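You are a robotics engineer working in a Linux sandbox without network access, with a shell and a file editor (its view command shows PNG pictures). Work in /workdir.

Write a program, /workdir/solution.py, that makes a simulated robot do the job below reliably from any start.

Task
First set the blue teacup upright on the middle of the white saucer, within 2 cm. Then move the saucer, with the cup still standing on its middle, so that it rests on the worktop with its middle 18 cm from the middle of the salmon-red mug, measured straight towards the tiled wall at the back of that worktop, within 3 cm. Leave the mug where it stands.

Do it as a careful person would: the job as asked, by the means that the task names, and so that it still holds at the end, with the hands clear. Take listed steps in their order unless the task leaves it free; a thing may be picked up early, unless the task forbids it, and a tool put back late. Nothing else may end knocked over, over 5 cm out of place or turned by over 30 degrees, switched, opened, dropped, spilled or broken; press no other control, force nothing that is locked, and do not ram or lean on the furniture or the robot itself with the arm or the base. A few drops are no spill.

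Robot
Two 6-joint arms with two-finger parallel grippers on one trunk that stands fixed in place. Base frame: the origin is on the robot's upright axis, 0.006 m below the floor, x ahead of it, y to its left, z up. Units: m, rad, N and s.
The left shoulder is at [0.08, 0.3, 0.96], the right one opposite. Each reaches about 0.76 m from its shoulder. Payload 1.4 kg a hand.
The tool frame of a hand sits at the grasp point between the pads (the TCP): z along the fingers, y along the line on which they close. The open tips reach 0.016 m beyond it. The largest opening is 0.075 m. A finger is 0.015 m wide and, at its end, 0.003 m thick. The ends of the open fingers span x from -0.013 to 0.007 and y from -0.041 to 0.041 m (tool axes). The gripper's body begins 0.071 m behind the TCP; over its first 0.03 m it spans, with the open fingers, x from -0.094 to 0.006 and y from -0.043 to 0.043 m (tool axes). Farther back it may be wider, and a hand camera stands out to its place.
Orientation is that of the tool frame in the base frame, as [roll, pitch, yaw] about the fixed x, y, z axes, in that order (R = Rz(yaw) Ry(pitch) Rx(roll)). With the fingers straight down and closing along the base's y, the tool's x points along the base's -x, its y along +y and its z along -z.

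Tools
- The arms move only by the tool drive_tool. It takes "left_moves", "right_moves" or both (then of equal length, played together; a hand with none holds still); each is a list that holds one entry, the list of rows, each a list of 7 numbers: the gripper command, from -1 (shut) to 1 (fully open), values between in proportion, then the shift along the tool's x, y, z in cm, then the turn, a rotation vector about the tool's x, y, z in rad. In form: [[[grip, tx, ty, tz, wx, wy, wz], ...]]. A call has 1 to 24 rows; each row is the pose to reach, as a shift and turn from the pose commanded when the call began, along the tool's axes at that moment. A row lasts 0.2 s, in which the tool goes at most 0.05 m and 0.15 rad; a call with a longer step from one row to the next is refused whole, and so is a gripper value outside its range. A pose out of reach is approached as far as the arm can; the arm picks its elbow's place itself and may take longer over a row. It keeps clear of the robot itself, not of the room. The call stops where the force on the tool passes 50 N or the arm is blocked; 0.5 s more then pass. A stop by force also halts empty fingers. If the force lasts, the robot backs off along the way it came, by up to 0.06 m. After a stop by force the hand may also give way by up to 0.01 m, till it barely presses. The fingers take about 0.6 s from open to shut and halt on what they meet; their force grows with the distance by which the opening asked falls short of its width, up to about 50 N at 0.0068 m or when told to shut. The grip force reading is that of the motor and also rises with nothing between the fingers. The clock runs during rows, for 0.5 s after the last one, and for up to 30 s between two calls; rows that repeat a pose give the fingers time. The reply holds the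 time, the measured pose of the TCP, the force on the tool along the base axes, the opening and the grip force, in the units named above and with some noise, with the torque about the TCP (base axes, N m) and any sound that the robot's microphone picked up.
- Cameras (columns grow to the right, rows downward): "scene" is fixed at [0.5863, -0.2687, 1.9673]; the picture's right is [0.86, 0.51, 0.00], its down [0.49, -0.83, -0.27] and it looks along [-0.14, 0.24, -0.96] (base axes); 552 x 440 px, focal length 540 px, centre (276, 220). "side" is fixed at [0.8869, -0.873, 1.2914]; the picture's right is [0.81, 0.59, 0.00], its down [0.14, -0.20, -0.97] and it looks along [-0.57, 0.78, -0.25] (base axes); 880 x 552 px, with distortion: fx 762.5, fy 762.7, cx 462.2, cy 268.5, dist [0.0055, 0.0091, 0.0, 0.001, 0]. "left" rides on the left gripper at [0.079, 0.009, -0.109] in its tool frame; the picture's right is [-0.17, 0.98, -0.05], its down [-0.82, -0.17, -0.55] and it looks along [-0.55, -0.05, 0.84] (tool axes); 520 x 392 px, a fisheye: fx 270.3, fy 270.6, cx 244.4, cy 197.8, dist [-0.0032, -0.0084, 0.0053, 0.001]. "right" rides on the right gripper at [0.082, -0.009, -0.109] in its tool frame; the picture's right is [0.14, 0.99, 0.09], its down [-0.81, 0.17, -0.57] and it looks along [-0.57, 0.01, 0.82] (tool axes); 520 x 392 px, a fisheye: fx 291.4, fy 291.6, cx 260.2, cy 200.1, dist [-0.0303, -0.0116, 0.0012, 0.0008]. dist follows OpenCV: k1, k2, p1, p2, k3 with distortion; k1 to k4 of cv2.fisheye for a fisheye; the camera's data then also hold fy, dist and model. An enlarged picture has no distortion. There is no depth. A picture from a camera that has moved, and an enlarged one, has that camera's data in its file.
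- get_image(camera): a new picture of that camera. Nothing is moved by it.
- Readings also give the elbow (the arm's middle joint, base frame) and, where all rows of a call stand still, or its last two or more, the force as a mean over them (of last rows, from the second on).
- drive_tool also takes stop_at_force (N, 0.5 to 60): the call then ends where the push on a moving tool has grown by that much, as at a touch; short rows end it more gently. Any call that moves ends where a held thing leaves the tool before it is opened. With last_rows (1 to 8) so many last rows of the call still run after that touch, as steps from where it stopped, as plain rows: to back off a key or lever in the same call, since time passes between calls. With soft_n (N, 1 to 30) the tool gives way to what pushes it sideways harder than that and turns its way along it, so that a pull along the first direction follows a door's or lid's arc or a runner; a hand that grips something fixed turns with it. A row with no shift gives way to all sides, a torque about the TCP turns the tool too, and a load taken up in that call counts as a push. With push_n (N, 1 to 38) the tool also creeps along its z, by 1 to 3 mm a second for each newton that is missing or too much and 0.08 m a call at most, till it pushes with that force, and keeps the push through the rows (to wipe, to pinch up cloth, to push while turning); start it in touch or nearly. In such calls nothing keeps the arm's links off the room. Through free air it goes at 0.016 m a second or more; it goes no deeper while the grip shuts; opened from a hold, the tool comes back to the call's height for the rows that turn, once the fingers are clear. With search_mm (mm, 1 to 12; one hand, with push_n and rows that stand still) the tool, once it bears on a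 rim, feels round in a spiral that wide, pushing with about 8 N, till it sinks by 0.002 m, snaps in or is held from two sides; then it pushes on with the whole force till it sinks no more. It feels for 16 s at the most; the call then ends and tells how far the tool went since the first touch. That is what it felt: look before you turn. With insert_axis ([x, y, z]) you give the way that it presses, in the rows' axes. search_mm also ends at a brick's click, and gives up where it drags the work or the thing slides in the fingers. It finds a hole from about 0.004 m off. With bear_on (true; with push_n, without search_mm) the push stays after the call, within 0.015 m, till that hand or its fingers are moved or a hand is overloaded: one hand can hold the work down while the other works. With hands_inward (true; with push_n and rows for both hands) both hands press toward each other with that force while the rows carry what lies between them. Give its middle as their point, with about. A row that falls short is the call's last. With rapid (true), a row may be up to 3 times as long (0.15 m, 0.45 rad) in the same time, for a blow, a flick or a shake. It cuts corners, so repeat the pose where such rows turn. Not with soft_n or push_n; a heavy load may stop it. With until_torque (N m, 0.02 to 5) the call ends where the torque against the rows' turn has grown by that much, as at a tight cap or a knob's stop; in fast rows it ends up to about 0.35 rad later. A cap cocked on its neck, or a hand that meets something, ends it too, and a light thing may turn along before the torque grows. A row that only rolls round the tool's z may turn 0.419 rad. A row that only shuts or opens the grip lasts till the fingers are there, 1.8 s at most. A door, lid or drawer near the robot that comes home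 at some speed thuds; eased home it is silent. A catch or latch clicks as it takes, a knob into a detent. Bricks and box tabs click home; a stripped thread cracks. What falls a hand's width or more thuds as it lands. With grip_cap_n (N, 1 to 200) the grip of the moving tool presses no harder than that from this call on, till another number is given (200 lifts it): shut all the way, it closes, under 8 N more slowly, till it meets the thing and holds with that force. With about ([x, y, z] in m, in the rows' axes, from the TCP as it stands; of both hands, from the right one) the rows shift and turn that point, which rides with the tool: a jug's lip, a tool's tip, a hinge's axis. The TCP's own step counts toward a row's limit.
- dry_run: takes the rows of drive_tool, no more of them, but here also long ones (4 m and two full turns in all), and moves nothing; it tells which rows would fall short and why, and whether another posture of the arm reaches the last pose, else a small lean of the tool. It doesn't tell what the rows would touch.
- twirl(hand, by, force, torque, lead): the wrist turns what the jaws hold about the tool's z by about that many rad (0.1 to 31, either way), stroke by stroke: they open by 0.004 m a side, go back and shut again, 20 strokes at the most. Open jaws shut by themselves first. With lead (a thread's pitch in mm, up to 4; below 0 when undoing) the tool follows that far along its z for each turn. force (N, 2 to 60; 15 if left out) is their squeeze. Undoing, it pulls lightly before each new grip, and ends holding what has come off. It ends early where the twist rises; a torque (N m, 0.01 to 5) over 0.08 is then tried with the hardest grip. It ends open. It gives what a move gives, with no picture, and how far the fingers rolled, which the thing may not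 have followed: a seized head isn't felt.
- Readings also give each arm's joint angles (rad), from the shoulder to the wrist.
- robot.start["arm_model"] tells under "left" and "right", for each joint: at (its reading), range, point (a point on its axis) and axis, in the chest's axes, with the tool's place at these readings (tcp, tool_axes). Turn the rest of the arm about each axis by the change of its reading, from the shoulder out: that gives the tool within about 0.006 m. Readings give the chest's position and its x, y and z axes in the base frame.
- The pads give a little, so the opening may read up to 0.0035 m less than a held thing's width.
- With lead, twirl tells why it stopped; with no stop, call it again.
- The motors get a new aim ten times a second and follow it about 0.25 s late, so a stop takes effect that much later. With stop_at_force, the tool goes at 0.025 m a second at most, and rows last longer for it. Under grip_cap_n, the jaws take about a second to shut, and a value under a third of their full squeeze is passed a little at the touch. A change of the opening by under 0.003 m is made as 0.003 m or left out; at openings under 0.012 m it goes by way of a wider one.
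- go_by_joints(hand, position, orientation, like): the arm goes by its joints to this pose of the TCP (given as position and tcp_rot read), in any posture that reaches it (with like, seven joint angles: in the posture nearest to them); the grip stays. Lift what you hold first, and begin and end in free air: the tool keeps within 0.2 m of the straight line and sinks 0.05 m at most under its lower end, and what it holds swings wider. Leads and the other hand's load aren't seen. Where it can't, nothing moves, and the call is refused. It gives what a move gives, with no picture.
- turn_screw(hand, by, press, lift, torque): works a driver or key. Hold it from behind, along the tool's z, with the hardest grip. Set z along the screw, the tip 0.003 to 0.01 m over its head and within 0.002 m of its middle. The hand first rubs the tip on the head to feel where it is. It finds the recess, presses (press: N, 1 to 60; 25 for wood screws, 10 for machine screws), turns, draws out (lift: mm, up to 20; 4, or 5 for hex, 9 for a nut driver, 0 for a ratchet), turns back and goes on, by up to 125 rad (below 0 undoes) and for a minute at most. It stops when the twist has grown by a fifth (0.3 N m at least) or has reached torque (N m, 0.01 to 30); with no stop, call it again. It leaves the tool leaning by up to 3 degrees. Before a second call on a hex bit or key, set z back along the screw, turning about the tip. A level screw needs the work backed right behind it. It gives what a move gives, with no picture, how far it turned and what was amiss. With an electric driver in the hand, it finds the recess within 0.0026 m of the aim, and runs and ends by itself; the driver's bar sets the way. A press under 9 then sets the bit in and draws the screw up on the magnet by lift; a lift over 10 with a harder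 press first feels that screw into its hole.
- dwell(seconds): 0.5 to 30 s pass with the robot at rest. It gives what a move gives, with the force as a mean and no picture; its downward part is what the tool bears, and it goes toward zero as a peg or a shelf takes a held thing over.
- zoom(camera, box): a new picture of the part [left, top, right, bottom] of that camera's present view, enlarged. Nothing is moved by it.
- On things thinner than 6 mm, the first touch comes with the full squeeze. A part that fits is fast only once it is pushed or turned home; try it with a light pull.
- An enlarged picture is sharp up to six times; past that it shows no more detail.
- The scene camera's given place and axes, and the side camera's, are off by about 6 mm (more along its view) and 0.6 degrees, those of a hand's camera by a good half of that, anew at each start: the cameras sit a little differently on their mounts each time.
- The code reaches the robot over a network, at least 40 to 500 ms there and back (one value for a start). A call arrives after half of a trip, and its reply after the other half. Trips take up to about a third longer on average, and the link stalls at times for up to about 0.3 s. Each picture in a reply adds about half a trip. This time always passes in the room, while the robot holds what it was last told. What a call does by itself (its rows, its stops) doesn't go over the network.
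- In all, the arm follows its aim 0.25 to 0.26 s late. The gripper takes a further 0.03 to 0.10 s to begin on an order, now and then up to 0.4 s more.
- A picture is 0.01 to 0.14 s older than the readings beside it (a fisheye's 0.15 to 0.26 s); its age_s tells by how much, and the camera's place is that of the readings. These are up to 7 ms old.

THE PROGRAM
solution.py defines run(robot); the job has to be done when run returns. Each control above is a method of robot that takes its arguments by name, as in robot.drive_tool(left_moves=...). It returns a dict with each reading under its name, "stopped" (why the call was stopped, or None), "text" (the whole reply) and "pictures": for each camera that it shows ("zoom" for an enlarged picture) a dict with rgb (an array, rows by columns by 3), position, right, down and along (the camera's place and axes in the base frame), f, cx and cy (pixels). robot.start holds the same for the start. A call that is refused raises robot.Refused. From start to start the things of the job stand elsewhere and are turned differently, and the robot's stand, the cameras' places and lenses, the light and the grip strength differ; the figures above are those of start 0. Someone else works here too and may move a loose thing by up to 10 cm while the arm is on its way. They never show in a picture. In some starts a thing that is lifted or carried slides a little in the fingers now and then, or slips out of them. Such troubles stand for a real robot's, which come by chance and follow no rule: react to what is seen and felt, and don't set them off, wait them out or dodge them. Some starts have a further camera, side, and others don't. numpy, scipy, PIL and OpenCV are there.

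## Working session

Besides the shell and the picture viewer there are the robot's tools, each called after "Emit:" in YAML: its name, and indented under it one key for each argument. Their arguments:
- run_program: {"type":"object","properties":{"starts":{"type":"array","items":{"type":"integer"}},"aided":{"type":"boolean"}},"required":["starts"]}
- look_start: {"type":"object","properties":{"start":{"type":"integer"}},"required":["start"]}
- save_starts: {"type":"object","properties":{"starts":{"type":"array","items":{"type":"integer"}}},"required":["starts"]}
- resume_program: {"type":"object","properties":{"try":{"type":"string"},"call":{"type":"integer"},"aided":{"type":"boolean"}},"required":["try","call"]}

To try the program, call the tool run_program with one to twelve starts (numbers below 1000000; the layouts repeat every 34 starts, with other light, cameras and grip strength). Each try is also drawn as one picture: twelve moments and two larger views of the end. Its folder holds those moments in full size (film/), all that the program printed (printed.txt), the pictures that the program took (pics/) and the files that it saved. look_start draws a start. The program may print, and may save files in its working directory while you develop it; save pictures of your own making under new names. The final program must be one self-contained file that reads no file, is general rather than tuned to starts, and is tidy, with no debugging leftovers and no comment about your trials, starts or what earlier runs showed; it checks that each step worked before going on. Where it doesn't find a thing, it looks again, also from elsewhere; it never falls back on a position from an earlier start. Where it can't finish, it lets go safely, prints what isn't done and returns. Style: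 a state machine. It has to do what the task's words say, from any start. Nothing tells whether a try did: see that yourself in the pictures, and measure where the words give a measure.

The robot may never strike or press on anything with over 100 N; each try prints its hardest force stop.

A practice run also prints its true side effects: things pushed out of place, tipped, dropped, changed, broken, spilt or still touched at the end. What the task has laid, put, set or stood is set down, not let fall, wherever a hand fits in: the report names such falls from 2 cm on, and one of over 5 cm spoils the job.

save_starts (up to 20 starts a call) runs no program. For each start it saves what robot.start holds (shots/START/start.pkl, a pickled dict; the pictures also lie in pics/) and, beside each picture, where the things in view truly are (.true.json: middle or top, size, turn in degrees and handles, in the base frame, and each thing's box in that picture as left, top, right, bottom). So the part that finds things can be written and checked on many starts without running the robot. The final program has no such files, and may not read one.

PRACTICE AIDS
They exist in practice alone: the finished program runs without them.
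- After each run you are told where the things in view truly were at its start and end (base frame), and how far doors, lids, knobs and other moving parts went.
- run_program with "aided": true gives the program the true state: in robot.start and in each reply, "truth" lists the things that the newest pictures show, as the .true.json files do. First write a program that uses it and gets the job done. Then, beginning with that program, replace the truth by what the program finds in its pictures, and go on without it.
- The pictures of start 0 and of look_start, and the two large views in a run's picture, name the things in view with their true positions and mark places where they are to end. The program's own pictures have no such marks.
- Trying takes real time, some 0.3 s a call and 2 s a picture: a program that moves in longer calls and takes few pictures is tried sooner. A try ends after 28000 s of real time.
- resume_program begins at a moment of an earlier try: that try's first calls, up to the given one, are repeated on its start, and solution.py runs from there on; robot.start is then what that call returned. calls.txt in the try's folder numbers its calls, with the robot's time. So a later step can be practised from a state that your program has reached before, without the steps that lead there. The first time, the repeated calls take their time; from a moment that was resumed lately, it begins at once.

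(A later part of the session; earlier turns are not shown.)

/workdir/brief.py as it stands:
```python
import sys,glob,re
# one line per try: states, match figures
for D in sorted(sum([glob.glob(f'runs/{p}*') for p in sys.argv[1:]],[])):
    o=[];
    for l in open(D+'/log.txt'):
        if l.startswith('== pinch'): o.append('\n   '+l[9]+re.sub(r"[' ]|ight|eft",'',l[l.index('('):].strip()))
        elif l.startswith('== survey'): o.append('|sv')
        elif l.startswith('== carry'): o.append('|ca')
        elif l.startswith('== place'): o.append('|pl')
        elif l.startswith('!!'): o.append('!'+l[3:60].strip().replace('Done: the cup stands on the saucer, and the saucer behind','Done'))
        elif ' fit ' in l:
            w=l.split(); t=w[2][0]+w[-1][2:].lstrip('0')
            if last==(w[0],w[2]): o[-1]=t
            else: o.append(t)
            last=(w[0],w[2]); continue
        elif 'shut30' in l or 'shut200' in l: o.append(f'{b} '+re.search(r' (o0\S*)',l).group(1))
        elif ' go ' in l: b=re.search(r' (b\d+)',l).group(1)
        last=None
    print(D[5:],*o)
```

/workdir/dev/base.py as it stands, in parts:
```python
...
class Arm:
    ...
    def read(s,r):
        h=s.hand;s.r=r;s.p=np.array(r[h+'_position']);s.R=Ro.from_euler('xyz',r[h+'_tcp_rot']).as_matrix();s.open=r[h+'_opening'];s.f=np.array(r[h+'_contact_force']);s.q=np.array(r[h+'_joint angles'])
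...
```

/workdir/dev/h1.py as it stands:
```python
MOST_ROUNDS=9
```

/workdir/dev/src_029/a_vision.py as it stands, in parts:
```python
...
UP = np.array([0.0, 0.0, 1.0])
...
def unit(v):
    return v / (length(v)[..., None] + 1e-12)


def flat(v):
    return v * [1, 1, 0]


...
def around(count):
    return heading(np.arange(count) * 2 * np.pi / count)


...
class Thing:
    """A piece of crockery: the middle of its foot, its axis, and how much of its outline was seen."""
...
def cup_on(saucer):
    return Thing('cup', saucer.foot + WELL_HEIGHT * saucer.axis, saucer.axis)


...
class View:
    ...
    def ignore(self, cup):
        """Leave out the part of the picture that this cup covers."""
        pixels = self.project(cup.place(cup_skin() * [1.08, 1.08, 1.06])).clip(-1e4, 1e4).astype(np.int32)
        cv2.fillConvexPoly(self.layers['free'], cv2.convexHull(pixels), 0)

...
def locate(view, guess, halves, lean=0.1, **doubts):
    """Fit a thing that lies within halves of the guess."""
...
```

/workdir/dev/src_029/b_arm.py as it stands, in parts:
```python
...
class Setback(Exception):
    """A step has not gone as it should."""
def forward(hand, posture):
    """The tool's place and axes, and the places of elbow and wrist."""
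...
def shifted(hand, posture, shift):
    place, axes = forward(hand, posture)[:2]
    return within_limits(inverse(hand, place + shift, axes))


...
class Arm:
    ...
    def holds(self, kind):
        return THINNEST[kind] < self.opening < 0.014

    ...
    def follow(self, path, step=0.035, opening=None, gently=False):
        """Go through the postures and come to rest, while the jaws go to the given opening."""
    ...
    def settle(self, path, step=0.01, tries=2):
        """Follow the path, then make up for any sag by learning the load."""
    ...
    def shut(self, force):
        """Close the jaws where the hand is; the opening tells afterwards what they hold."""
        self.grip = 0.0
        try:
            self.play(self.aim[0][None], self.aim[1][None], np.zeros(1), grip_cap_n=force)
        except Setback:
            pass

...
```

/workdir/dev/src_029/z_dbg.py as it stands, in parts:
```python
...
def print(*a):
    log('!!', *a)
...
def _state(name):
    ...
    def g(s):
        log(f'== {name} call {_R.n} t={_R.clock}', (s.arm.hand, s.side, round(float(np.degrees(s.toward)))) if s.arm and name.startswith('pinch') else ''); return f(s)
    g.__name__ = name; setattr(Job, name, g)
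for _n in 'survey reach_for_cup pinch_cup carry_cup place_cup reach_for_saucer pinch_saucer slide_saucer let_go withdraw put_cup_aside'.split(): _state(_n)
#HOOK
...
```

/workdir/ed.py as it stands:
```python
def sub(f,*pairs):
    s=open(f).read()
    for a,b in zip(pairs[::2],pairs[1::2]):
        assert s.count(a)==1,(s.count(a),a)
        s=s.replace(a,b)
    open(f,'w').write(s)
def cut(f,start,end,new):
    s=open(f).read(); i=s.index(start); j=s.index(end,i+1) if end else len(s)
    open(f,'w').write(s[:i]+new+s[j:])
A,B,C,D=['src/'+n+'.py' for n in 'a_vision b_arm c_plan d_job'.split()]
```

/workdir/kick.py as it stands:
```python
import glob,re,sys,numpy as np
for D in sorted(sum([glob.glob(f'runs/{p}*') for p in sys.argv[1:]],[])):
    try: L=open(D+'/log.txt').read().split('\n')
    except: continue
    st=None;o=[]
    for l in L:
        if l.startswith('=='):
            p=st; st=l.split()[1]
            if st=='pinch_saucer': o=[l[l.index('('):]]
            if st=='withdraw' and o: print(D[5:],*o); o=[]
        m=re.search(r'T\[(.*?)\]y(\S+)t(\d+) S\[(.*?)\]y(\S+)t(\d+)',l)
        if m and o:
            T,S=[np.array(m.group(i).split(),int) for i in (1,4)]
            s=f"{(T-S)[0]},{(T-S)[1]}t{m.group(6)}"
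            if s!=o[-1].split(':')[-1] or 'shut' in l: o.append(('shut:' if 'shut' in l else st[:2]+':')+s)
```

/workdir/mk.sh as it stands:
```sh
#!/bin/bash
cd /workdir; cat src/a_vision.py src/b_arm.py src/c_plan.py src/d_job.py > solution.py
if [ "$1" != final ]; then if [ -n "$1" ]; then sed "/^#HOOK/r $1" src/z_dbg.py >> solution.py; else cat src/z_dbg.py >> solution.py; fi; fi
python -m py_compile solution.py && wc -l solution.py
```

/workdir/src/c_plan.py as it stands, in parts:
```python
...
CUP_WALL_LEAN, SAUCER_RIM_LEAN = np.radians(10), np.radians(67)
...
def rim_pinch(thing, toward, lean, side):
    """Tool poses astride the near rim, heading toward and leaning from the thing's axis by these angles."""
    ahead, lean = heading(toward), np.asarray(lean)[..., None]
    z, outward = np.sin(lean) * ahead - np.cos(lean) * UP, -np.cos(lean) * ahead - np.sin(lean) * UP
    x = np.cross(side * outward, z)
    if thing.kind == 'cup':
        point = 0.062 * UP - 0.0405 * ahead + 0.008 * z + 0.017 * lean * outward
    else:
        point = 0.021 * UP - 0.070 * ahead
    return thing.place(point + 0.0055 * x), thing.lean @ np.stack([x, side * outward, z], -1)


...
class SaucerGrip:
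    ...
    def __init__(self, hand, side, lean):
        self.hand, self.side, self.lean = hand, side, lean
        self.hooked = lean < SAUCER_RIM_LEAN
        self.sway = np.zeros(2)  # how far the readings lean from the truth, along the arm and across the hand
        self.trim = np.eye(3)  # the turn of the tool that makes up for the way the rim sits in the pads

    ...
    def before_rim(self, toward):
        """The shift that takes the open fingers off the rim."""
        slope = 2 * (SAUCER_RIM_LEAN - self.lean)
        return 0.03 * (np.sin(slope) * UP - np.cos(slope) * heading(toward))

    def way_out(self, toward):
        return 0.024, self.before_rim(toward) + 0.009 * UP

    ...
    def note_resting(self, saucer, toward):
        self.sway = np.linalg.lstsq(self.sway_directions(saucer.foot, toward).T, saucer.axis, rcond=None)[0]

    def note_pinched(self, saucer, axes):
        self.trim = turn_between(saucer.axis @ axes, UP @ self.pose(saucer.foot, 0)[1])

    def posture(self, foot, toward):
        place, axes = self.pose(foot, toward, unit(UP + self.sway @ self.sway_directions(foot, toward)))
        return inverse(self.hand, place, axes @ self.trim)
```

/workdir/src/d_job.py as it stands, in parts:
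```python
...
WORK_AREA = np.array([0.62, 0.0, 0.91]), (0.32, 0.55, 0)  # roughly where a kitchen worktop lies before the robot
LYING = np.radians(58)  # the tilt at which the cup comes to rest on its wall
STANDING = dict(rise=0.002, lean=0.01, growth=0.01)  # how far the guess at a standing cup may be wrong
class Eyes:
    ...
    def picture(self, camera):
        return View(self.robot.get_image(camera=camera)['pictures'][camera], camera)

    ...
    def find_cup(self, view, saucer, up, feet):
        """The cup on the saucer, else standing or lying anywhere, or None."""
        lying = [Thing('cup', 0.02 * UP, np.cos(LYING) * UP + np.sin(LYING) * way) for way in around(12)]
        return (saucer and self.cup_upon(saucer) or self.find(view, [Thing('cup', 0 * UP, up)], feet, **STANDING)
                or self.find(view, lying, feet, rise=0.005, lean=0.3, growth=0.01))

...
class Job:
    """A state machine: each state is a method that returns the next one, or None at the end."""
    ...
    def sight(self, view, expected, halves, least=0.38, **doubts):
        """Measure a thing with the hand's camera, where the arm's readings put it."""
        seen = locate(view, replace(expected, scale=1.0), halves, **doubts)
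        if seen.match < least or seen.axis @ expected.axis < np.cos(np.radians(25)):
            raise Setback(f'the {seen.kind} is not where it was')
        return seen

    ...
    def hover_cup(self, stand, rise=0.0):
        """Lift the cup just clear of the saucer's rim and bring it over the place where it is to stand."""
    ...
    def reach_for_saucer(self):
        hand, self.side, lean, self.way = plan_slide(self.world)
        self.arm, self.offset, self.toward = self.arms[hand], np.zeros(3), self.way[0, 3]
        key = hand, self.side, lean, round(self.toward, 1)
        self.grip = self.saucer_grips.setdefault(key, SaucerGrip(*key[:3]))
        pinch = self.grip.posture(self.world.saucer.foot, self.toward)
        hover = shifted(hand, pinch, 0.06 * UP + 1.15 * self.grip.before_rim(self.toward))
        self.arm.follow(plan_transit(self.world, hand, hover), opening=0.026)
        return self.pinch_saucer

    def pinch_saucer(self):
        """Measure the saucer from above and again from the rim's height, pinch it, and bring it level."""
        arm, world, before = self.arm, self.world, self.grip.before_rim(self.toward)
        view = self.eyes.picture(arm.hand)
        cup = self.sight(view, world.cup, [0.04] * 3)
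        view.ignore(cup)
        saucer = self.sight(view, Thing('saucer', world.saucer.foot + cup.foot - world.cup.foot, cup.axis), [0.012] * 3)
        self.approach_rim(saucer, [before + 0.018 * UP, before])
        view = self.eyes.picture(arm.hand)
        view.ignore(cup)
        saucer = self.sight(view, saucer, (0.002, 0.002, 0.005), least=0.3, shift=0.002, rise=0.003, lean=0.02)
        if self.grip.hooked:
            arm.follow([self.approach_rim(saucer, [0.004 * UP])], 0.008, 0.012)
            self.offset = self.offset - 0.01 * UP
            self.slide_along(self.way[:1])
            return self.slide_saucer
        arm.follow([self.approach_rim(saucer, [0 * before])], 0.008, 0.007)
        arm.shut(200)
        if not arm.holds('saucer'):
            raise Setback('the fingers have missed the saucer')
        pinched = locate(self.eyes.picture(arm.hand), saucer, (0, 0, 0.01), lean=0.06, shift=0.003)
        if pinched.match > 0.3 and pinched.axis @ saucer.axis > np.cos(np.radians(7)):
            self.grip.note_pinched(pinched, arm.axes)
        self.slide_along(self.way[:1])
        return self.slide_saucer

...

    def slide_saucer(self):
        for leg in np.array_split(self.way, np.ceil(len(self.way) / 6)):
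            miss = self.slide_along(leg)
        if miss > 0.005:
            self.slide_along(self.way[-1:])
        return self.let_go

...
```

```bash
cd /workdir && python - <<'E'
from ed import *
sub(C,"slope = 2 * (SAUCER_RIM_LEAN - self.lean)","slope = np.pi / 2 - self.lean if self.hooked else 0")
cut(D,"    def pinch_saucer(self):","    def slide_saucer(self):",'''    def straddle_rim(self):
        """Measure the saucer from above and again from the rim's height, and bring the fingers astride the rim."""
        arm, world, before = self.arm, self.world, self.grip.before_rim(self.toward)
        view = self.eyes.picture(arm.hand)
        cup = self.sight(view, world.cup, [0.04] * 3)
        view.ignore(cup)
        saucer = self.sight(view, Thing('saucer', world.saucer.foot + cup.foot - world.cup.foot, cup.axis), [0.012] * 3)
        self.approach_rim(saucer, [before + 0.018 * UP, before])
        view = self.eyes.picture(arm.hand)
        view.ignore(cup)
        saucer = self.sight(view, saucer, (0.002, 0.002, 0.005), least=0.3, shift=0.002, rise=0.003, lean=0.02)
        self.approach_rim(saucer, [self.grip.hooked * before / 6])
        return self.hook_saucer if self.grip.hooked else self.pinch_saucer

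    def approach_rim(self, saucer, shifts):
        """Go through these places about the hold on the saucer."""
        self.grip.note_resting(saucer, self.toward)
        self.offset, self.way_out = saucer.foot - self.world.saucer.foot, self.grip.way_out(self.toward)
        self.arm.settle([shifted(self.arm.hand, self.grip.hold, shift) for shift in shifts], tries=1)

    def pinch_saucer(self):
        arm, grip = self.arm, self.grip
        arm.follow([grip.hold], 0.008, 0.007)
        arm.shut(200)
        if not arm.holds('saucer'):
            raise Setback('the fingers have missed the saucer')
        pinched = locate(self.eyes.picture(arm.hand), grip.resting, (0, 0, 0.01), lean=0.06, shift=0.003)
        if pinched.match > 0.3 and pinched.axis @ grip.resting.axis > np.cos(np.radians(7)):
            grip.note_pinched(pinched, arm.axes)
        return self.slide_saucer

    def hook_saucer(self):
        """Close the fingers loosely about the rim and rest the inner one lightly on the saucer."""
        arm, grip = self.arm, self.grip
        arm.load = 0.0
        arm.follow([grip.hold], 0.008, 0.004 + 0.017 * np.sin(SAUCER_RIM_LEAN - grip.lean))
        arm.follow([shifted(arm.hand, grip.hold, -0.007 * UP)], 0.003)
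        self.offset = self.offset + (arm.place - forward(arm.hand, grip.hold)[0] - 0.007) * UP
        return self.slide_saucer

''')
sub(D,"""opening=0.026)
        return self.pinch_saucer""","""opening=0.026)
        return self.straddle_rim""",
"for leg in np.array_split(self.way, np.ceil(len(self.way) / 6)):","for leg in [self.way[:1], *np.array_split(self.way, np.ceil(len(self.way) / 6))]:",
"""        if not arm.holds('saucer'):
            raise Setback('the saucer has slipped""","""        if not (self.grip.hooked or arm.holds('saucer')):
            raise Setback('the saucer has slipped""")
sub(C,"""rcond=None)[0]
""","""rcond=None)[0]
        self.resting, self.hold = saucer, self.posture(saucer.foot, toward)
""","""        self.sway = np.zeros(2)""","""        self.resting = self.hold = None  # the saucer as it was seen before the hold, and the posture for that hold
        self.sway = np.zeros(2)""")
sub('src/z_dbg.py',"reach_for_saucer pinch_saucer","reach_for_saucer straddle_rim pinch_saucer hook_saucer","name.startswith('pinch')","name in ('pinch_cup','straddle_rim')",
"round(float(np.degrees(s.toward))))","round(float(np.degrees(s.toward))), round(float(np.degrees(s.grip.lean))) if name[0]=='s' else 0)")
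s=open('brief.py').read().replace("if l.startswith('== pinch'): o.append('\\n   '+l[9]","if l.startswith(('== pinch_cup','== straddle')): o.append('\\n   '+{'p':'c','s':'s'}[l[3]]"); open('brief.py','w').write(s)
s=open('kick.py').read().replace("'pinch_saucer'","'straddle_rim'"); open('kick.py','w').write(s)
E
sed -n "/== carry_cup/,/== survey/p" runs/032_start21/log.txt | head -14 | cut -c1-260; ./mk.sh dev/h1.py
```

```text
== carry_cup call 26 t=45.3 
     TEXT ['stopped in row 7 (right hand): the held thing left the tool; the commanded pose is now the measured one']
!! carry_cup: stopped in row 7 (right hand): the held thing left the tool; the commanded pose is now the measured one
== let_go call 27 t=47.8 
  28 go [603 -97 984] err[0 0 0] b40 e0.94 L0.0 o0.0458 T[646 -72 934]y-90t0 S[ 515 -142  913]y89t0
  29 go [ 587 -104 1023] err[ 0 -1 -3] b40 e0.89 L0.0 o0.0458 T[646 -72 934]y-90t0 S[ 515 -142  913]y89t0
== withdraw call 29 t=51.5 
  30 go [ 244 -203 1058] err[ 2 -2  1] b31 e1.83 L0.0 o0.0458 T[646 -72 934]y-90t0 S[ 515 -142  913]y89t0
== survey call 31 t=56.6 
== carry_cup call 45 t=80.7 
  46 go [601 -96 980] err[1 0 0] b37 e0.84 L1.5 o0.0044 T[649 -71 968]y-89t30 S[ 515 -142  913]y89t0
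  47 fit cup [667 -68 947] ax[-26. -14.] s1.000 m0.84
  48 go [ 485 -179 1004] err[0 0 1] b13 e1.05 L1.5 o0.0042 T[ 515 -145  973]y-66t5 S[ 515 -142  913]y89t0
== place_cup call 48 t=86.5 
1247 solution.py
```

Emit:
run_program:
  starts: [21,123,157]
  aided: true

```text
start 21: the program ran to its end; ended at 280 s after 160 calls; force stops 0; side effects: none; picture: runs/033_start21/film.png
truly, at the start (base frame, m): teacup middle [0.671, -0.026, 0.934], turned -102.0 degrees; saucer middle [0.515, -0.142, 0.913], turned 89.0 degrees; deep worktop top [0.874, -0.013, 0.903], turned -84.0 degrees; kitchen roll middle [0.442, 0.409, 1.021], turned 173.0 degrees; bag of flour middle [0.502, -0.457, 0.997], turned 164.0 degrees; top drawer unit drawer middle [0.591, -0.376, 0.772], slid to 0.0 (shut 0.0, open 0.475); mug middle [0.437, 0.203, 0.952], turned 96.0 degrees; second drawer unit drawer middle [0.591, -0.376, 0.628], slid to 0.0 (shut 0.0, open 0.475); trivet middle [0.691, -0.234, 0.912], turned -74.0 degrees; teaspoon middle [0.698, -0.433, 0.91], turned 17.0 degrees; condiment bottle middle [0.551, 0.048, 1.02], turned 19.0 degrees
truly, at the end (base frame, m): teacup middle [0.613, 0.189, 0.94], turned -98.0 degrees; saucer middle [0.615, 0.198, 0.913], turned 155.0 degrees; deep worktop top [0.874, -0.013, 0.903], turned -84.0 degrees; mug middle [0.437, 0.203, 0.952], turned 96.0 degrees; kitchen roll middle [0.461, 0.413, 1.021], turned -168.0 degrees; bag of flour middle [0.502, -0.457, 0.997], turned 164.0 degrees; condiment bottle middle [0.551, 0.048, 1.02], turned 19.0 degrees; lid middle [0.551, 0.048, 1.131], turned 19.0 degrees
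truly, parts that move: top drawer unit drawer slides from 0 (shut) to 475 (open) mm: 0 at the start, 0 to 0 on the way, 0 at the end; second drawer unit drawer slides from 0 (shut) to 475 (open) mm: 0 at the start, 0 to 0 on the way, 0 at the end

start 123: the program ran to its end; ended at 312 s after 169 calls; force stops 0; side effects: none; picture: runs/033_start123/film.png
truly, at the start (base frame, m): teacup middle [0.671, -0.026, 0.934], turned -102.0 degrees; saucer middle [0.515, -0.142, 0.913], turned 89.0 degrees; deep worktop top [0.874, -0.013, 0.903], turned -84.0 degrees; kitchen roll middle [0.442, 0.409, 1.021], turned 173.0 degrees; bag of flour middle [0.502, -0.457, 0.997], turned 164.0 degrees; top drawer unit drawer middle [0.591, -0.376, 0.772], slid to 0.0 (shut 0.0, open 0.475); mug middle [0.437, 0.203, 0.952], turned 96.0 degrees; second drawer unit drawer middle [0.591, -0.376, 0.628], slid to 0.0 (shut 0.0, open 0.475); trivet middle [0.691, -0.234, 0.912], turned -74.0 degrees; teaspoon middle [0.698, -0.433, 0.91], turned 17.0 degrees; condiment bottle middle [0.551, 0.048, 1.02], turned 19.0 degrees
truly, at the end (base frame, m): teacup middle [0.696, 0.148, 0.94], turned -23.0 degrees; saucer middle [0.692, 0.146, 0.913], turned 163.0 degrees; deep worktop top [0.874, -0.013, 0.903], turned -84.0 degrees; kitchen roll middle [0.442, 0.409, 1.021], turned 173.0 degrees; mug middle [0.437, 0.203, 0.952], turned 96.0 degrees; bag of flour middle [0.502, -0.457, 0.997], turned 164.0 degrees; condiment bottle middle [0.545, 0.055, 1.02], turned 17.0 degrees; lid middle [0.545, 0.055, 1.131], turned 17.0 degrees
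truly, parts that move: top drawer unit drawer slides from 0 (shut) to 475 (open) mm: 0 at the start, 0 to 0 on the way, 0 at the end; second drawer unit drawer slides from 0 (shut) to 475 (open) mm: 0 at the start, 0 to 0 on the way, 0 at the end

start 157: the program ran to its end; ended at 217 s after 108 calls; force stops 0; side effects: none; picture: runs/033_start157/film.png
truly, at the start (base frame, m): teacup middle [0.671, -0.026, 0.934], turned -102.0 degrees; saucer middle [0.515, -0.142, 0.913], turned 89.0 degrees; deep worktop top [0.874, -0.013, 0.903], turned -84.0 degrees; kitchen roll middle [0.442, 0.409, 1.021], turned 173.0 degrees; bag of flour middle [0.502, -0.457, 0.997], turned 164.0 degrees; top drawer unit drawer middle [0.591, -0.376, 0.772], slid to 0.0 (shut 0.0, open 0.475); mug middle [0.437, 0.203, 0.952], turned 96.0 degrees; second drawer unit drawer middle [0.591, -0.376, 0.628], slid to 0.0 (shut 0.0, open 0.475); trivet middle [0.691, -0.234, 0.912], turned -74.0 degrees; teaspoon middle [0.698, -0.433, 0.91], turned 17.0 degrees; condiment bottle middle [0.551, 0.048, 1.02], turned 19.0 degrees
truly, at the end (base frame, m): teacup middle [0.623, 0.192, 0.94], turned -14.0 degrees; saucer middle [0.615, 0.196, 0.913], turned 168.0 degrees; deep worktop top [0.874, -0.013, 0.903], turned -84.0 degrees; kitchen roll middle [0.442, 0.409, 1.021], turned 173.0 degrees; mug middle [0.437, 0.203, 0.952], turned 96.0 degrees; bag of flour middle [0.502, -0.457, 0.997], turned 164.0 degrees; condiment bottle middle [0.551, 0.048, 1.02], turned 19.0 degrees; lid middle [0.551, 0.048, 1.131], turned 19.0 degrees
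truly, parts that move: top drawer unit drawer slides from 0 (shut) to 475 (open) mm: 0 at the start, 0 to 0 on the way, 0 at the end; second drawer unit drawer slides from 0 (shut) to 475 (open) mm: 0 at the start, 0 to 0 on the way, 0 at the end
```

```bash
cd /workdir && python brief.py 033 | sed -E 's/ [scm]\.([01][0-9]|[5-9][0-9])//g' | cut -c1-200;  sed -n "/== straddle_rim.*left/,\$p" runs/033_start123/log.txt | grep -vE " fit .*s1.0[1-9]| fit mug| search |== (sur|rea|with|hook|let)| b3[01] " | sed -E 's/T\[[^]]*\]y[-0-9]+t[0-9]+//; s/s1.000//' | cut -c1-150 | head -40
```

```text
033_start123 |sv 
   c(r,-1,30,0) c.44 c.33 !pinch_cup: the cup is not where it was |sv 
   c(r,1,30,0) b62 o0.0043 |ca |pl |sv 
   s(r,-1,-10,67) b66 o0.0014 |sv 
   s(l,1,-50,40) |sv 
   s(l,1,-30,22) !hook_saucer: stopped in row 5 (left hand): the held thing |sv 
   s(l,1,-30,40) |sv 
   s(l,1,-30,22) !hook_saucer: stopped in row 4 (left hand): the held thing |sv 
   c(l,1,-30,0) b43 o0.0055 |ca |pl |sv !Not done: the saucer is not in its place behind the mug. !END cup [-8  7] t0 saucer [ 74 -56] t=310.0
033_start157 |sv 
   c(r,-1,30,0) b51 o0.0025 |ca |pl s.46 s.47 |sv 
   s(r,-1,-10,67) c.46 b67 o0.0011 s.42 |sv 
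   s(l,-1,-40,40) |sv 
   s(l,1,-20,22) |sv !Done !END cup [-5 -1] t0 saucer [-3 -6] t=214.4
033_start21 |sv 
   c(r,-1,35,0) b45 o0.0044 |ca |pl |sv 
   s(r,-1,0,67) c.47 b67 o0.0016 |sv 
   s(l,1,-50,40) |sv 
   s(l,1,-30,22) |sv 
   s(l,1,-30,22) s.39 !straddle_rim: stopped in row 3 (left hand): the arm was b |sv 
   s(l,1,-30,22) s.40 s.21 !slide_saucer: the cup has shifted on the saucer |sv 
   c(l,-1,0,0) b16 o0.006 |ca |pl |sv !Done !END cup [0 4] t0 saucer [-3 -4] t=278.2
== straddle_rim call 71 t=135.1 ('left', 1, -50, 40)
  72 fit cup [702  74 917] ax[-7. -0.]  m0.55
  72 fit saucer [695  77 914] ax[-4. -1.]  m0.64
  73 go [631 139 948] err[-1 -2 -7] b41 e0.44 L0.0 o0.0261  S[683  79 913]y139t0
  74 go [634 140 959] err[ 2 -1  3] b43 e0.43 L0.9 o0.0261  S[683  79 913]y139t0
  75 fit saucer [692  76 911] ax[-4. -1.]  m0.62
  76 go [642 127 950] err[ 3 -2 17] b44 e0.47 L0.9 o0.0261  S[687  74 913]y140t0
  77 go [637 130 931] err[-2  1 -2] b42 e0.47 L-1.1 o0.0261  S[687  74 913]y140t0
  78 go [642 126 933] err[ 2 -1  3] b43 e0.45 L0.0 o0.0113  S[687  74 913]y140t0
  79 go [645 125 932] err[ 4 -1 10] b44 e0.48 L0.0 o0.0113  S[690  72 913]y139t0
== slide_saucer call 79 t=146.8 
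  80 go [643 125 932] err[ 2 -1  7] b43 e0.46 L0.0 o0.0113  S[688  73 913]y140t0
  81 fit saucer [683  64 912] ax[0. 0.]  m0.90
  81 fit cup [683  66 919] ax[-0.  0.] s1.008 m0.95
  82 go [627 148 934] err[ 5 -4  8] b44 e0.96 L0.0 o0.0113  S[674  95 913]y140t0
  83 fit saucer [669  86 912] ax[0. 0.]  m0.83
  83 fit cup [669  88 919] ax[-0.  0.] s1.007 m0.95
  84 go [612 191 934] err[ 6 -3 10] b45 e1.30 L0.0 o0.0116  S[669 151 913]y151t0
  85 fit saucer [664 141 912] ax[0. 0.]  m0.72
  85 fit cup [663 142 919] ax[-0.  0.] s1.007 m0.92
  86 go [608 200 934] err[ 5 -2 10] b45 e1.32 L0.0 o0.0113  S[665 158 913]y152t0
  87 fit saucer [661 148 912] ax[0. 0.]  m0.68
  87 fit cup [659 149 919] ax[-0.  0.] s1.006 m0.93
  88 go [608 199 935] err[0 0 0] b45 e1.32 L0.0 o0.0246  S[665 158 913]y152t0
  89 go [590 204 964] err[ 0 -1 -2] b45 e1.35 L0.0 o0.0246  S[665 158 913]y152t0
  93 fit saucer [661 148 912] ax[0. 0.]  m0.72
  93 fit saucer [661 148 912] ax[0. 0.]  m0.72
  93 fit cup [659 150 919] ax[-0.  0.] s1.007 m0.92
  95 go [ 565  186 1015] err[-1 -1  2] b22 e0.29 L0.0 o0.0246  S[665 158 913]y152t0
== straddle_rim call 95 t=180.5 ('left', 1, -30, 22)
  96 fit cup [675 159 918] ax[-5. -1.]  m0.88
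  96 fit saucer [676 157 913] ax[-3. -1.]  m0.62
  97 go [602 192 953] err[ 0 -1 -5] b24 e0.45 L0.0 o0.0246  S[665 158 913]y152t0
  98 go [605 192 959] err[ 3 -1  0] b25 e0.44 L0.9 o0.0246  S[665 158 913]y152t0
  99 fit saucer [672 158 911] ax[-4. -1.]  m0.58
  100 go [608 189 934] err[2 0 1] b25 e0.55 L0.9 o0.0246  S[665 158 913]y152t0
     TEXT ['stopped in row 5 (left hand): the held thing left the tool; the commanded pose is now the measured one']
!! hook_saucer: stopped in row 5 (left hand): the held thing left the tool; the commanded pose is now the measured one
  107 fit saucer [684 139 912] ax[0. 0.]  m0.68
  107 fit saucer [684 139 912] ax[0. 0.]  m0.68
```

```bash
cd /workdir && python - <<'E'
from ed import *
sub(C,"point = 0.021 * UP - 0.070 * ahead","point = 0.021 * UP - np.where(lean < SAUCER_RIM_LEAN, 0.073, 0.070) * ahead",
"        return 0.024, self.before_rim","        return self.opening, self.before_rim",
"        self.resting = self.hold","        self.opening = 0.03 if self.hooked else 0.025\n        self.resting = self.hold")
sub(D,"opening=0.026)","opening=self.grip.opening)","0.004 + 0.017 * np.sin","0.005 + 0.02 * np.sin")
E
sed -n "/== straddle_rim.*22)/,\$p" runs/033_start21/log.txt | grep -vE " fit .*s1.0[01][1-9]| fit mug| search |== (sur|rea|with|hook|let)| b3[01] " | sed -E 's/T\[[^]]*\]y[-0-9]+t[0-9]+//; s/s1.000//' | cut -c1-170 | head -28; ./mk.sh
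```

```text
== straddle_rim call 80 t=150.1 ('left', 1, -30, 22)
  81 fit cup [678 143 924] ax[-4. -1.]  m0.78
  81 fit saucer [683 144 918] ax[-4. -1.]  m0.62
  82 go [609 181 962] err[ 1  1 -1] b25 e0.28 L0.0 o0.027  S[674 143 913]y128t0
  83 fit saucer [684 144 917] ax[-4. -1.]  m0.56
  84 go [617 175 936] err[ 0  0 -3] b25 e0.35 L0.0 o0.027  S[674 143 913]y128t0
  85 go [626 173 935] err[ 7 -1  0] b27 e0.35 L0.0 o0.0172  S[680 142 913]y128t0
  86 go [623 173 935] err[ 4 -1  8] b27 e0.42 L0.0 o0.0164  S[679 143 914]y128t1
== slide_saucer call 86 t=158.0 
  87 go [624 174 935] err[5 0 7] b27 e0.39 L0.0 o0.0164  S[678 143 914]y128t1
  88 fit saucer [666 160 905] ax[ 0. -0.]  m0.81
  89 go [561 209 934] err[ 7 -3  6] b28 e1.22 L0.0 o0.0164  S[626 195 914]y147t1
  90 fit saucer [614 212 905] ax[ 0. -0.]  m0.75
  91 go [552 218 935] err[ 6 -3  7] b27 e1.26 L0.0 o0.0164  S[618 204 914]y148t1
  92 fit saucer [606 221 905] ax[ 0. -0.]  m0.72
  93 go [552 217 935] err[ 0 -1  0] b27 e1.26 L0.0 o0.0224  S[615 204 913]y148t0
  94 go [539 219 966] err[-2  0 -6] b26 e1.21 L0.0 o0.0224  S[595 206 922]y147t17
  98 fit saucer [567 235 905] ax[-0. -0.]  m0.69
  98 fit saucer [567 235 905] ax[-0. -0.]  m0.69
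  100 go [ 492  269 1012] err[ 1 -2 -3] b25 e1.11 L0.0 o0.0252  S[578 217 913]y149t0
== straddle_rim call 100 t=183.8 ('left', 1, -30, 22)
  101 fit cup [580 235 920] ax[-3. -2.]  m0.84
  101 fit saucer [583 225 913] ax[-2. -2.]  m0.51
  102 go [510 260 961] err[1 0 1] b23 e1.18 L0.0 o0.0252  S[578 217 913]y149t0
  103 fit saucer [582 222 911] ax[-3. -1.]  m0.39
     TEXT ['the left forearm leant on something, up to 14 N']
  104 go [524 252 959] err[ 8 -1 24] b27 e1.22 L0.0 o0.0252  S[578 217 913]y149t0
     TEXT ['the left forearm leant on something, up to 38 N', 'stops so far: 1', 'stopped in row 3 (left hand): the arm was blocked; the commanded pose is now the measure
1247 solution.py
```

```bash
cd /workdir && cat > dev/h3.py <<'E'
MOST_ROUNDS=7
_cc=Job.carry_cup
def carry_cup(s):
    if getattr(s,'dropped',0): return _cc(s)
    s.dropped=1; w=s.world
    d=0.03+0.065*((abs(w.saucer.foot[0]*1e5)%100)/100)
    s.hover_cup(cup_on(Thing('saucer',w.saucer.foot+s.offset+d*unit(flat(w.cup.foot-w.saucer.foot)))))
    print(f'DROP at {d:.3f}')
    s.arm.follow([s.arm.posture]*3,0.01,0.045)
    raise Setback('dropped')
Job.carry_cup=carry_cup
Job.reach_for_saucer=lambda s:print('CUP OK')
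E
./mk.sh dev/h3.py
```

```text
1259 solution.py
```

Emit:
run_program:
  starts: [0,2,5,7,9,12]
  aided: true

```text
start 0: the program ran to its end; ended at 103 s after 69 calls; force stops 0; side effects: none; picture: runs/034_start0/film.png
truly, at the start (base frame, m): teacup middle [0.66, -0.175, 0.946], turned -86.0 degrees; saucer middle [0.477, -0.122, 0.925], turned -28.0 degrees; deep worktop top [0.881, -0.154, 0.916], turned -97.0 degrees; lid middle [0.403, -0.345, 1.01], turned -160.0 degrees; spice jar middle [0.403, -0.345, 0.965], turned -160.0 degrees; squash bottle middle [0.545, 0.195, 1.029], turned -151.0 degrees; squash bottle cap middle [0.545, 0.195, 1.139], turned -151.0 degrees; mug middle [0.473, 0.029, 0.961], turned 83.0 degrees; teaspoon middle [0.571, -0.545, 0.923], turned 34.0 degrees; top drawer unit drawer middle [0.526, -0.446, 0.784], slid to 0.0 (shut 0.0, open 0.475); trivet middle [0.61, -0.384, 0.924], turned -37.0 degrees
truly, at the end (base frame, m): teacup middle [0.481, -0.133, 0.953], turned -71.0 degrees; saucer middle [0.477, -0.122, 0.925], turned -28.0 degrees; deep worktop top [0.881, -0.154, 0.916], turned -97.0 degrees; lid middle [0.403, -0.345, 1.01], turned -160.0 degrees; spice jar middle [0.403, -0.345, 0.965], turned -160.0 degrees; squash bottle middle [0.545, 0.195, 1.029], turned -151.0 degrees; squash bottle cap middle [0.545, 0.195, 1.139], turned -151.0 degrees; mug middle [0.473, 0.029, 0.961], turned 83.0 degrees; trivet middle [0.61, -0.384, 0.924], turned -37.0 degrees; top drawer unit drawer middle [0.526, -0.446, 0.784], slid to 0.0 (shut 0.0, open 0.475); teaspoon middle [0.571, -0.545, 0.923], turned 34.0 degrees
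truly, parts that move: top drawer unit drawer slides from 0 (shut) to 475 (open) mm: 0 at the start, 0 to 0 on the way, 0 at the end

start 2: the program ran to its end; ended at 156 s after 118 calls; force stops 0; side effects: none; picture: runs/034_start2/film.png
truly, at the start (base frame, m): teacup middle [0.704, -0.182, 0.937], turned -84.0 degrees; saucer middle [0.527, -0.077, 0.916], turned -92.0 degrees; deep worktop top [0.858, -0.111, 0.906], turned -93.0 degrees; mug middle [0.429, 0.193, 0.956], turned 87.0 degrees; teaspoon middle [0.576, -0.532, 0.913], turned 37.0 degrees; top drawer unit drawer middle [0.524, -0.427, 0.775], slid to 0.0 (shut 0.0, open 0.475); trivet middle [0.634, -0.358, 0.915], turned -56.0 degrees
truly, at the end (base frame, m): teacup middle [0.658, -0.071, 0.938], turned -120.0 degrees; saucer middle [0.527, -0.071, 0.916], turned -94.0 degrees; deep worktop top [0.858, -0.111, 0.906], turned -93.0 degrees; mug middle [0.429, 0.193, 0.956], turned 87.0 degrees; top drawer unit drawer middle [0.524, -0.427, 0.775], slid to 0.0 (shut 0.0, open 0.475); trivet middle [0.634, -0.358, 0.915], turned -56.0 degrees; teaspoon middle [0.576, -0.532, 0.913], turned 37.0 degrees
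truly, parts that move: top drawer unit drawer slides from 0 (shut) to 475 (open) mm: 0 at the start, 0 to 0 on the way, 0 at the end

start 5: the program ran to its end; ended at 41 s after 27 calls; force stops 0; side effects: none; picture: runs/034_start5/film.png
truly, at the start (base frame, m): teacup middle [0.694, -0.073, 0.933], turned -107.0 degrees; saucer middle [0.459, -0.083, 0.912], turned -145.0 degrees; deep worktop top [0.851, -0.07, 0.902], turned -90.0 degrees; mug middle [0.411, 0.213, 0.952], turned 90.0 degrees; lid middle [0.481, 0.361, 0.996], turned -61.0 degrees; spice jar middle [0.481, 0.361, 0.952], turned -61.0 degrees; condiment bottle middle [0.504, -0.335, 1.018], turned 158.0 degrees; lid middle [0.504, -0.335, 1.129], turned 158.0 degrees; teaspoon middle [0.585, -0.538, 0.909], turned 3.0 degrees; top drawer unit drawer middle [0.531, -0.401, 0.771], slid to 0.0 (shut 0.0, open 0.475); juice glass middle [0.635, -0.63, 0.943], turned -111.0 degrees
truly, at the end (base frame, m): teacup middle [0.456, -0.089, 0.939], turned -48.0 degrees; saucer middle [0.459, -0.083, 0.912], turned -145.0 degrees; deep worktop top [0.851, -0.07, 0.902], turned -90.0 degrees; mug middle [0.411, 0.213, 0.952], turned 90.0 degrees; lid middle [0.481, 0.361, 0.996], turned -61.0 degrees; spice jar middle [0.481, 0.361, 0.952], turned -61.0 degrees; condiment bottle middle [0.504, -0.335, 1.018], turned 158.0 degrees; lid middle [0.504, -0.335, 1.129], turned 158.0 degrees; top drawer unit drawer middle [0.531, -0.401, 0.771], slid to 0.0 (shut 0.0, open 0.475)
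truly, parts that move: top drawer unit drawer slides from 0 (shut) to 475 (open) mm: 0 at the start, 0 to 0 on the way, 0 at the end

start 7: the program ran to its end; ended at 76 s after 55 calls; force stops 0; side effects: none; picture: runs/034_start7/film.png
truly, at the start (base frame, m): teacup middle [0.615, -0.1, 0.936], turned -91.0 degrees; saucer middle [0.458, -0.203, 0.915], turned 13.0 degrees; deep worktop top [0.843, -0.099, 0.905], turned -91.0 degrees; mug middle [0.408, -0.012, 0.954], turned 89.0 degrees; top drawer unit drawer middle [0.52, -0.427, 0.774], slid to 0.0 (shut 0.0, open 0.475); teaspoon middle [0.574, -0.544, 0.912], turned 1.0 degrees; trivet middle [0.645, -0.325, 0.914], turned -44.0 degrees
truly, at the end (base frame, m): teacup middle [0.424, -0.221, 0.942], turned -63.0 degrees; saucer middle [0.418, -0.214, 0.915], turned 7.0 degrees; deep worktop top [0.843, -0.099, 0.905], turned -91.0 degrees; mug middle [0.408, -0.012, 0.954], turned 89.0 degrees; top drawer unit drawer middle [0.52, -0.427, 0.774], slid to 0.0 (shut 0.0, open 0.475); trivet middle [0.645, -0.325, 0.914], turned -44.0 degrees
truly, parts that move: top drawer unit drawer slides from 0 (shut) to 475 (open) mm: 0 at the start, 0 to 0 on the way, 0 at the end; second drawer unit drawer slides from 0 (shut) to 475 (open) mm: 0 at the start, 0 to 0 on the way, 0 at the end

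start 9: the program ran to its end; ended at 129 s after 81 calls; force stops 0; side effects: none; picture: runs/034_start9/film.png
truly, at the start (base frame, m): teacup middle [0.642, -0.028, 0.934], turned -90.0 degrees; saucer middle [0.468, -0.052, 0.913], turned 84.0 degrees; deep worktop top [0.836, -0.047, 0.903], turned -90.0 degrees; mug middle [0.429, 0.179, 0.951], turned 90.0 degrees; top drawer unit drawer middle [0.521, -0.382, 0.772], slid to 0.0 (shut 0.0, open 0.475); teaspoon middle [0.598, -0.498, 0.91], turned -2.0 degrees
truly, at the end (base frame, m): teacup middle [0.476, -0.062, 0.94], turned -68.0 degrees; saucer middle [0.47, -0.051, 0.913], turned 85.0 degrees; deep worktop top [0.836, -0.047, 0.903], turned -90.0 degrees; mug middle [0.429, 0.179, 0.951], turned 90.0 degrees; top drawer unit drawer middle [0.521, -0.382, 0.772], slid to 0.0 (shut 0.0, open 0.475)
truly, parts that move: top drawer unit drawer slides from 0 (shut) to 475 (open) mm: 0 at the start, 0 to 0 on the way, 0 at the end

start 12: the program ran to its end; ended at 87 s after 55 calls; force stops 0; side effects: none; picture: runs/034_start12/film.png
truly, at the start (base frame, m): teacup middle [0.674, -0.165, 0.931], turned -99.0 degrees; saucer middle [0.507, -0.144, 0.91], turned 19.0 degrees; deep worktop top [0.867, -0.118, 0.9], turned -93.0 degrees; lid middle [0.527, 0.294, 0.995], turned -41.0 degrees; tumbler middle [0.433, -0.379, 0.946], turned -77.0 degrees; spice jar middle [0.527, 0.294, 0.95], turned -41.0 degrees; mug middle [0.444, 0.101, 0.948], turned 87.0 degrees; top drawer unit drawer middle [0.534, -0.435, 0.769], slid to 0.0 (shut 0.0, open 0.475); teaspoon middle [0.634, -0.493, 0.907], turned -18.0 degrees; juice glass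 middle [0.613, -0.674, 0.941], turned -145.0 degrees
truly, at the end (base frame, m): teacup middle [0.508, -0.151, 0.937], turned -48.0 degrees; saucer middle [0.501, -0.143, 0.91], turned 19.0 degrees; deep worktop top [0.867, -0.118, 0.9], turned -93.0 degrees; tumbler middle [0.433, -0.379, 0.946], turned -77.0 degrees; lid middle [0.527, 0.294, 0.995], turned -41.0 degrees; spice jar middle [0.527, 0.294, 0.95], turned -41.0 degrees; mug middle [0.444, 0.101, 0.948], turned 87.0 degrees; top drawer unit drawer middle [0.534, -0.435, 0.769], slid to 0.0 (shut 0.0, open 0.475); trivet middle [0.655, -0.353, 0.909], turned -101.0 degrees
truly, parts that move: top drawer unit drawer slides from 0 (shut) to 475 (open) mm: 0 at the start, 0 to 0 on the way, 0 at the end
```

```bash
cd /workdir && python brief.py 034 | sed -E 's/ [scm]\.([01][0-9]|[5-9][0-9])//g' | cut -c1-230; for s in 0 2 5 7 9 12; do grep -A4 DROP runs/034_start$s/log.txt | tail -1 | grep -o "T\[.*"; done; sed -n '/DROP/,$p' runs/034_start2/log.txt | grep -E "fit cup|shut30|==  *(pinch|carry)|!!|== survey" | cut -c1-130 | head -50
```

```text
034_start0 |sv 
   c(r,-1,5,0) !pinch_cup: the cup is not where it was |sv 
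   c(r,-1,15,0) b16 o0.0043 !DROP at 0.092 !carry_cup: dropped |sv 
   c(r,1,0,0) b29 o0.003 |ca |pl |sv !CUP OK !END cup [0 1] t0 saucer [-172 -111] t=101.3
034_start12 |sv 
   c(r,-1,-5,0) b25 o0.0053 !DROP at 0.061 !carry_cup: dropped |sv 
   c(r,-1,5,0) b14 o0.0057 |ca |pl |sv !CUP OK !END cup [-2  2] t0 saucer [-122 -215] t=85.4
034_start2 |sv 
   c(r,-1,-10,0) b34 o0.0057 !DROP at 0.074 !carry_cup: dropped |sv 
   c(r,-1,15,0) c.46 !pinch_cup: the cup is out of reach |sv 
   c(r,-1,15,0) c.44 c.41 b31 o0.0 !pinch_cup: the fingers have missed the cup |sv 
   c(r,-1,30,0) b71 o0.0055 |ca !carry_cup: stopped in row 8 (right hand): the held thing |sv c.33 c.42 c.47 
   c(r,1,25,0) c.28 !pinch_cup: the cup is not where it was |sv c.30 c.42 
   c(r,-1,15,0) c.36 !pinch_cup: the cup is not where it was |sv c.40 !Not done: the cup does not stand on the middle of the sau !END cup [137  11] t27 saucer [ -81 -234] t=152.6
034_start5 |sv 
   c(r,-1,10,0) b36 o0.0045 !DROP at 0.070 !carry_cup: dropped |sv !CUP OK !END cup [-12   4] t0 saucer [-132 -276] t=40.1
034_start7 |sv 
   c(r,-1,15,0) b20 o0.0051 !DROP at 0.071 !carry_cup: dropped |sv 
   c(r,1,30,0) b15 o0.0051 |ca |pl |sv !CUP OK !END cup [0 5] t0 saucer [-170 -179] t=75.7
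034_start9 |sv 
   c(r,-1,15,0) b26 o0.0 !pinch_cup: the fingers have missed the cup |sv 
   c(r,1,35,0) !pinch_cup: the cup has been moved |sv 
   c(r,1,35,0) b26 o0.0042 !DROP at 0.039 !carry_cup: dropped |sv 
   c(l,1,-30,0) b8 o0.0064 |ca |pl |sv !CUP OK !END cup [1 1] t0 saucer [-139 -211] t=127.8
T[ 601 -173  944]y-104t58 S[ 477 -122  925]y-28t0
T[ 647 -135  935]y-80t58 S[527 -71 916]y-94t0
T[447 -79 939]y-48t0 S[459 -83 912]y-145t0
T[ 525 -181  936]y-33t0 S[ 422 -212  915]y8t0
T[482 -36 940]y-82t0 S[469 -52 913]y84t0
T[ 620 -151  931]y-47t0 S[ 501 -143  910]y19t0
!! DROP at 0.074
!! carry_cup: dropped
== survey call 24 t=39.0 
  26 fit cup [538 -61 912] ax[ 0. -1.] s1.000 m0.12
  27 fit cup [893 300 906] ax[0. 0.] s0.997 m0.09
  27 fit cup [893 301 905] ax[0. 0.] s0.994 m0.10
  28 fit cup [796 269 906] ax[-0.  0.] s0.999 m0.12
  28 fit cup [796 269 906] ax[-0.  0.] s0.999 m0.10
  29 fit cup [798 364 906] ax[ 0. -0.] s1.001 m0.11
  29 fit cup [799 364 906] ax[0. 0.] s0.999 m0.11
  30 fit cup [ 631 -144  928] ax[56. -8.] s1.009 m0.80
  30 fit cup [ 630 -144  929] ax[56. -8.] s1.011 m0.83
== pinch_cup call 33 t=49.5 ('right', -1, 15, 0)
  34 fit cup [ 629 -132  946] ax[55. -8.] s1.000 m0.46
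!! pinch_cup: the cup is out of reach
== survey call 36 t=55.1 
  38 fit cup [569 -65 912] ax[ 1. -0.] s0.999 m0.14
  39 fit cup [893 300 906] ax[-0.  0.] s0.998 m0.11
  39 fit cup [893 301 906] ax[0. 0.] s0.995 m0.10
  40 fit cup [796 269 906] ax[0. 0.] s1.000 m0.14
  40 fit cup [796 271 906] ax[0. 0.] s0.997 m0.09
  41 fit cup [862 274 906] ax[-0.  0.] s0.999 m0.09
  41 fit cup [860 274 906] ax[-0.  0.] s0.998 m0.10
  42 fit cup [ 631 -144  928] ax[56. -8.] s1.009 m0.81
  42 fit cup [ 630 -144  929] ax[56. -8.] s1.011 m0.84
== pinch_cup call 45 t=65.2 ('right', -1, 15, 0)
  46 fit cup [ 630 -132  944] ax[51. -8.] s1.000 m0.44
  48 fit cup [ 630 -126  944] ax[54. -9.] s1.000 m0.41
  53 shut30 [ 621 -144  997] o0.0 T[ 720 -111  935]y-103t58 S[527 -71 916]y-94t0
!! pinch_cup: the fingers have missed the cup
== survey call 57 t=84.6 
  59 fit cup [557 -59 912] ax[ 1. -0.] s1.001 m0.12
  60 fit cup [893 300 906] ax[-0.  0.] s0.998 m0.10
  60 fit cup [893 301 905] ax[0. 0.] s0.994 m0.10
  61 fit cup [796 269 906] ax[-0.  0.] s0.998 m0.13
  61 fit cup [795 267 906] ax[-0.  0.] s0.999 m0.11
  62 fit cup [861 274 906] ax[-0.  0.] s0.998 m0.12
  62 fit cup [860 275 906] ax[-0.  0.] s0.997 m0.15
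  63 fit cup [ 754 -120  929] ax[-57.  -7.] s1.014 m0.91
  63 fit cup [ 754 -120  930] ax[-57.  -7.] s1.017 m0.90
== pinch_cup call 66 t=94.6 ('right', -1, 30, 0)
  67 fit cup [ 738 -108  947] ax[-60.  -8.] s1.000 m0.68
  69 fit cup [ 740 -108  948] ax[-62.  -7.] s1.000 m0.57
  75 shut30 [ 674 -128  936] o0.0055 T[ 721 -112  937]y-104t59 S[527 -71 916]y-94t0
== carry_cup call 75 t=105.3 
  78 fit cup [ 737 -112  976] ax[-64.  -9.] s1.000 m0.51
!! carry_cup: stopped in row 8 (right hand): the held thing left the tool; the commanded pose is now the measured one
== survey call 83 t=120.2 
  85 fit cup [571 -67 912] ax[-0.  1.] s1.001 m0.15
  86 fit cup [667 -85 906] ax[ 0. -0.] s0.998 m0.35
```

```bash
cd /workdir && python - <<'E'
from ed import *
sub(D,"LYING = np.radians(58)  # the tilt at which the cup comes to rest on its wall","LYING = np.radians([58, 28])  # the tilts at which the cup comes to rest on its wall and on its handle",
"""        lying = [Thing('cup', 0.02 * UP, np.cos(LYING) * UP + np.sin(LYING) * way) for way in around(12)]
""","""        lying = [Thing('cup', 0.024 * np.sin(tilt) * UP, np.cos(tilt) * UP + np.sin(tilt) * way)
                 for tilt in LYING for way in around(12)]
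""")
E
./mk.sh final; sed -n '/== survey call 83/,$p' runs/034_start2/log.txt | grep -E "fit cup|search cup|== pinch" | cut -c1-130 | head -14; tail -3 runs/034_start2/calls.txt; grep -n -B12 "missed the cup" runs/034_start9/log.txt | cut -c1-150; ./mk.sh dev/h1.py
```

```text
1192 solution.py
  85 fit cup [571 -67 912] ax[-0.  1.] s1.001 m0.15
  85 search cup [(1.43, [668, -84]), (0.86, [892, 300]), (0.82, [796, 268])]
  86 fit cup [667 -85 906] ax[ 0. -0.] s0.998 m0.35
  86 fit cup [664 -86 906] ax[ 0. -0.] s1.001 m0.33
  87 fit cup [893 301 906] ax[0. 0.] s0.997 m0.08
  87 fit cup [892 300 906] ax[0. 0.] s0.995 m0.11
  88 fit cup [796 269 906] ax[0. 0.] s0.999 m0.11
  88 fit cup [796 269 906] ax[0. 0.] s0.998 m0.12
  88 search cup [(1.08, [700, 24]), (1.06, [624, -84]), (1.05, [632, -104])]
  89 fit cup [700  10 925] ax[ 23. -25.] s0.998 m0.38
  89 fit cup [702   8 925] ax[ 21. -22.] s0.999 m0.42
  90 fit cup [634 -79 925] ax[39. -5.] s0.998 m0.40
  90 fit cup [640 -88 926] ax[29.  3.] s1.003 m0.47
  91 fit cup [ 638 -101  925] ax[31. 16.] s0.998 m0.49
116 154.9 s zoom
117 155.1 s zoom
118 155.4 s zoom
11-  6 fit mug [443 166 931] ax[ 0. -0.] s1.035 m0.76
12-== reach_for_cup call 6 t=2.6 
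13-  8 go [ 577  -24 1047] err[-1  0 -4] b34 e0.28 L0.0 o0.0444 T[642 -15 934]y-90t0 S[468 -52 913]y84t0
14-== pinch_cup call 8 t=13.1 ('right', -1, 15, 0)
15-  9 fit cup [616 -17 910] ax[4. 2.] s1.000 m0.93
16-  10 go [564 -23 999] err[-2  2  3] b26 e0.23 L0.0 o0.0414 T[642 -15 934]y-90t0 S[468 -52 913]y84t0
17-  11 fit cup [617 -14 911] ax[4. 2.] s1.000 m0.80
18-  12 go [568 -21 998] err[0 0 0] b27 e0.26 L0.0 o0.0414 T[642 -15 934]y-90t0 S[468 -52 913]y84t0
19-  13 go [578 -21 961] err[ 2 -2 -3] b26 e0.44 L0.0 o0.0414 T[642 -15 934]y-90t0 S[468 -52 913]y84t0
20-  14 shut7 [582 -19 971] o0.0 T[639 -12 934]y-86t0 S[468 -52 913]y84t0
21-  15 shut15 [582 -19 971] o0.0 T[639 -12 934]y-86t0 S[468 -52 913]y84t0
22-  16 shut30 [582 -19 971] o0.0 T[639 -12 934]y-86t0 S[468 -52 913]y84t0
23:!! pinch_cup: the fingers have missed the cup
1249 solution.py
```

Emit:
resume_program:
  try: "034_start2"
  call: 83
  aided: true

```text
start 2: the program ran to its end; ended at 120 s after 0 calls; force stops 0; side effects: none; picture: runs/035_start2/film.png
truly, at the start (base frame, m): teacup middle [0.704, -0.182, 0.937], turned -84.0 degrees; saucer middle [0.527, -0.077, 0.916], turned -92.0 degrees; deep worktop top [0.858, -0.111, 0.906], turned -93.0 degrees; mug middle [0.429, 0.193, 0.956], turned 87.0 degrees; teaspoon middle [0.576, -0.532, 0.913], turned 37.0 degrees; top drawer unit drawer middle [0.524, -0.427, 0.775], slid to 0.0 (shut 0.0, open 0.475); trivet middle [0.634, -0.358, 0.915], turned -56.0 degrees
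truly, at the end (base frame, m): teacup middle [0.658, -0.071, 0.938], turned -120.0 degrees; saucer middle [0.527, -0.071, 0.916], turned -94.0 degrees; deep worktop top [0.858, -0.111, 0.906], turned -93.0 degrees; mug middle [0.429, 0.193, 0.956], turned 87.0 degrees; top drawer unit drawer middle [0.524, -0.427, 0.775], slid to 0.0 (shut 0.0, open 0.475); trivet middle [0.634, -0.358, 0.915], turned -56.0 degrees; teaspoon middle [0.576, -0.532, 0.913], turned 37.0 degrees
truly, parts that move: top drawer unit drawer slides from 0 (shut) to 475 (open) mm: 0 at the start, 0 to 0 on the way, 0 at the end
```

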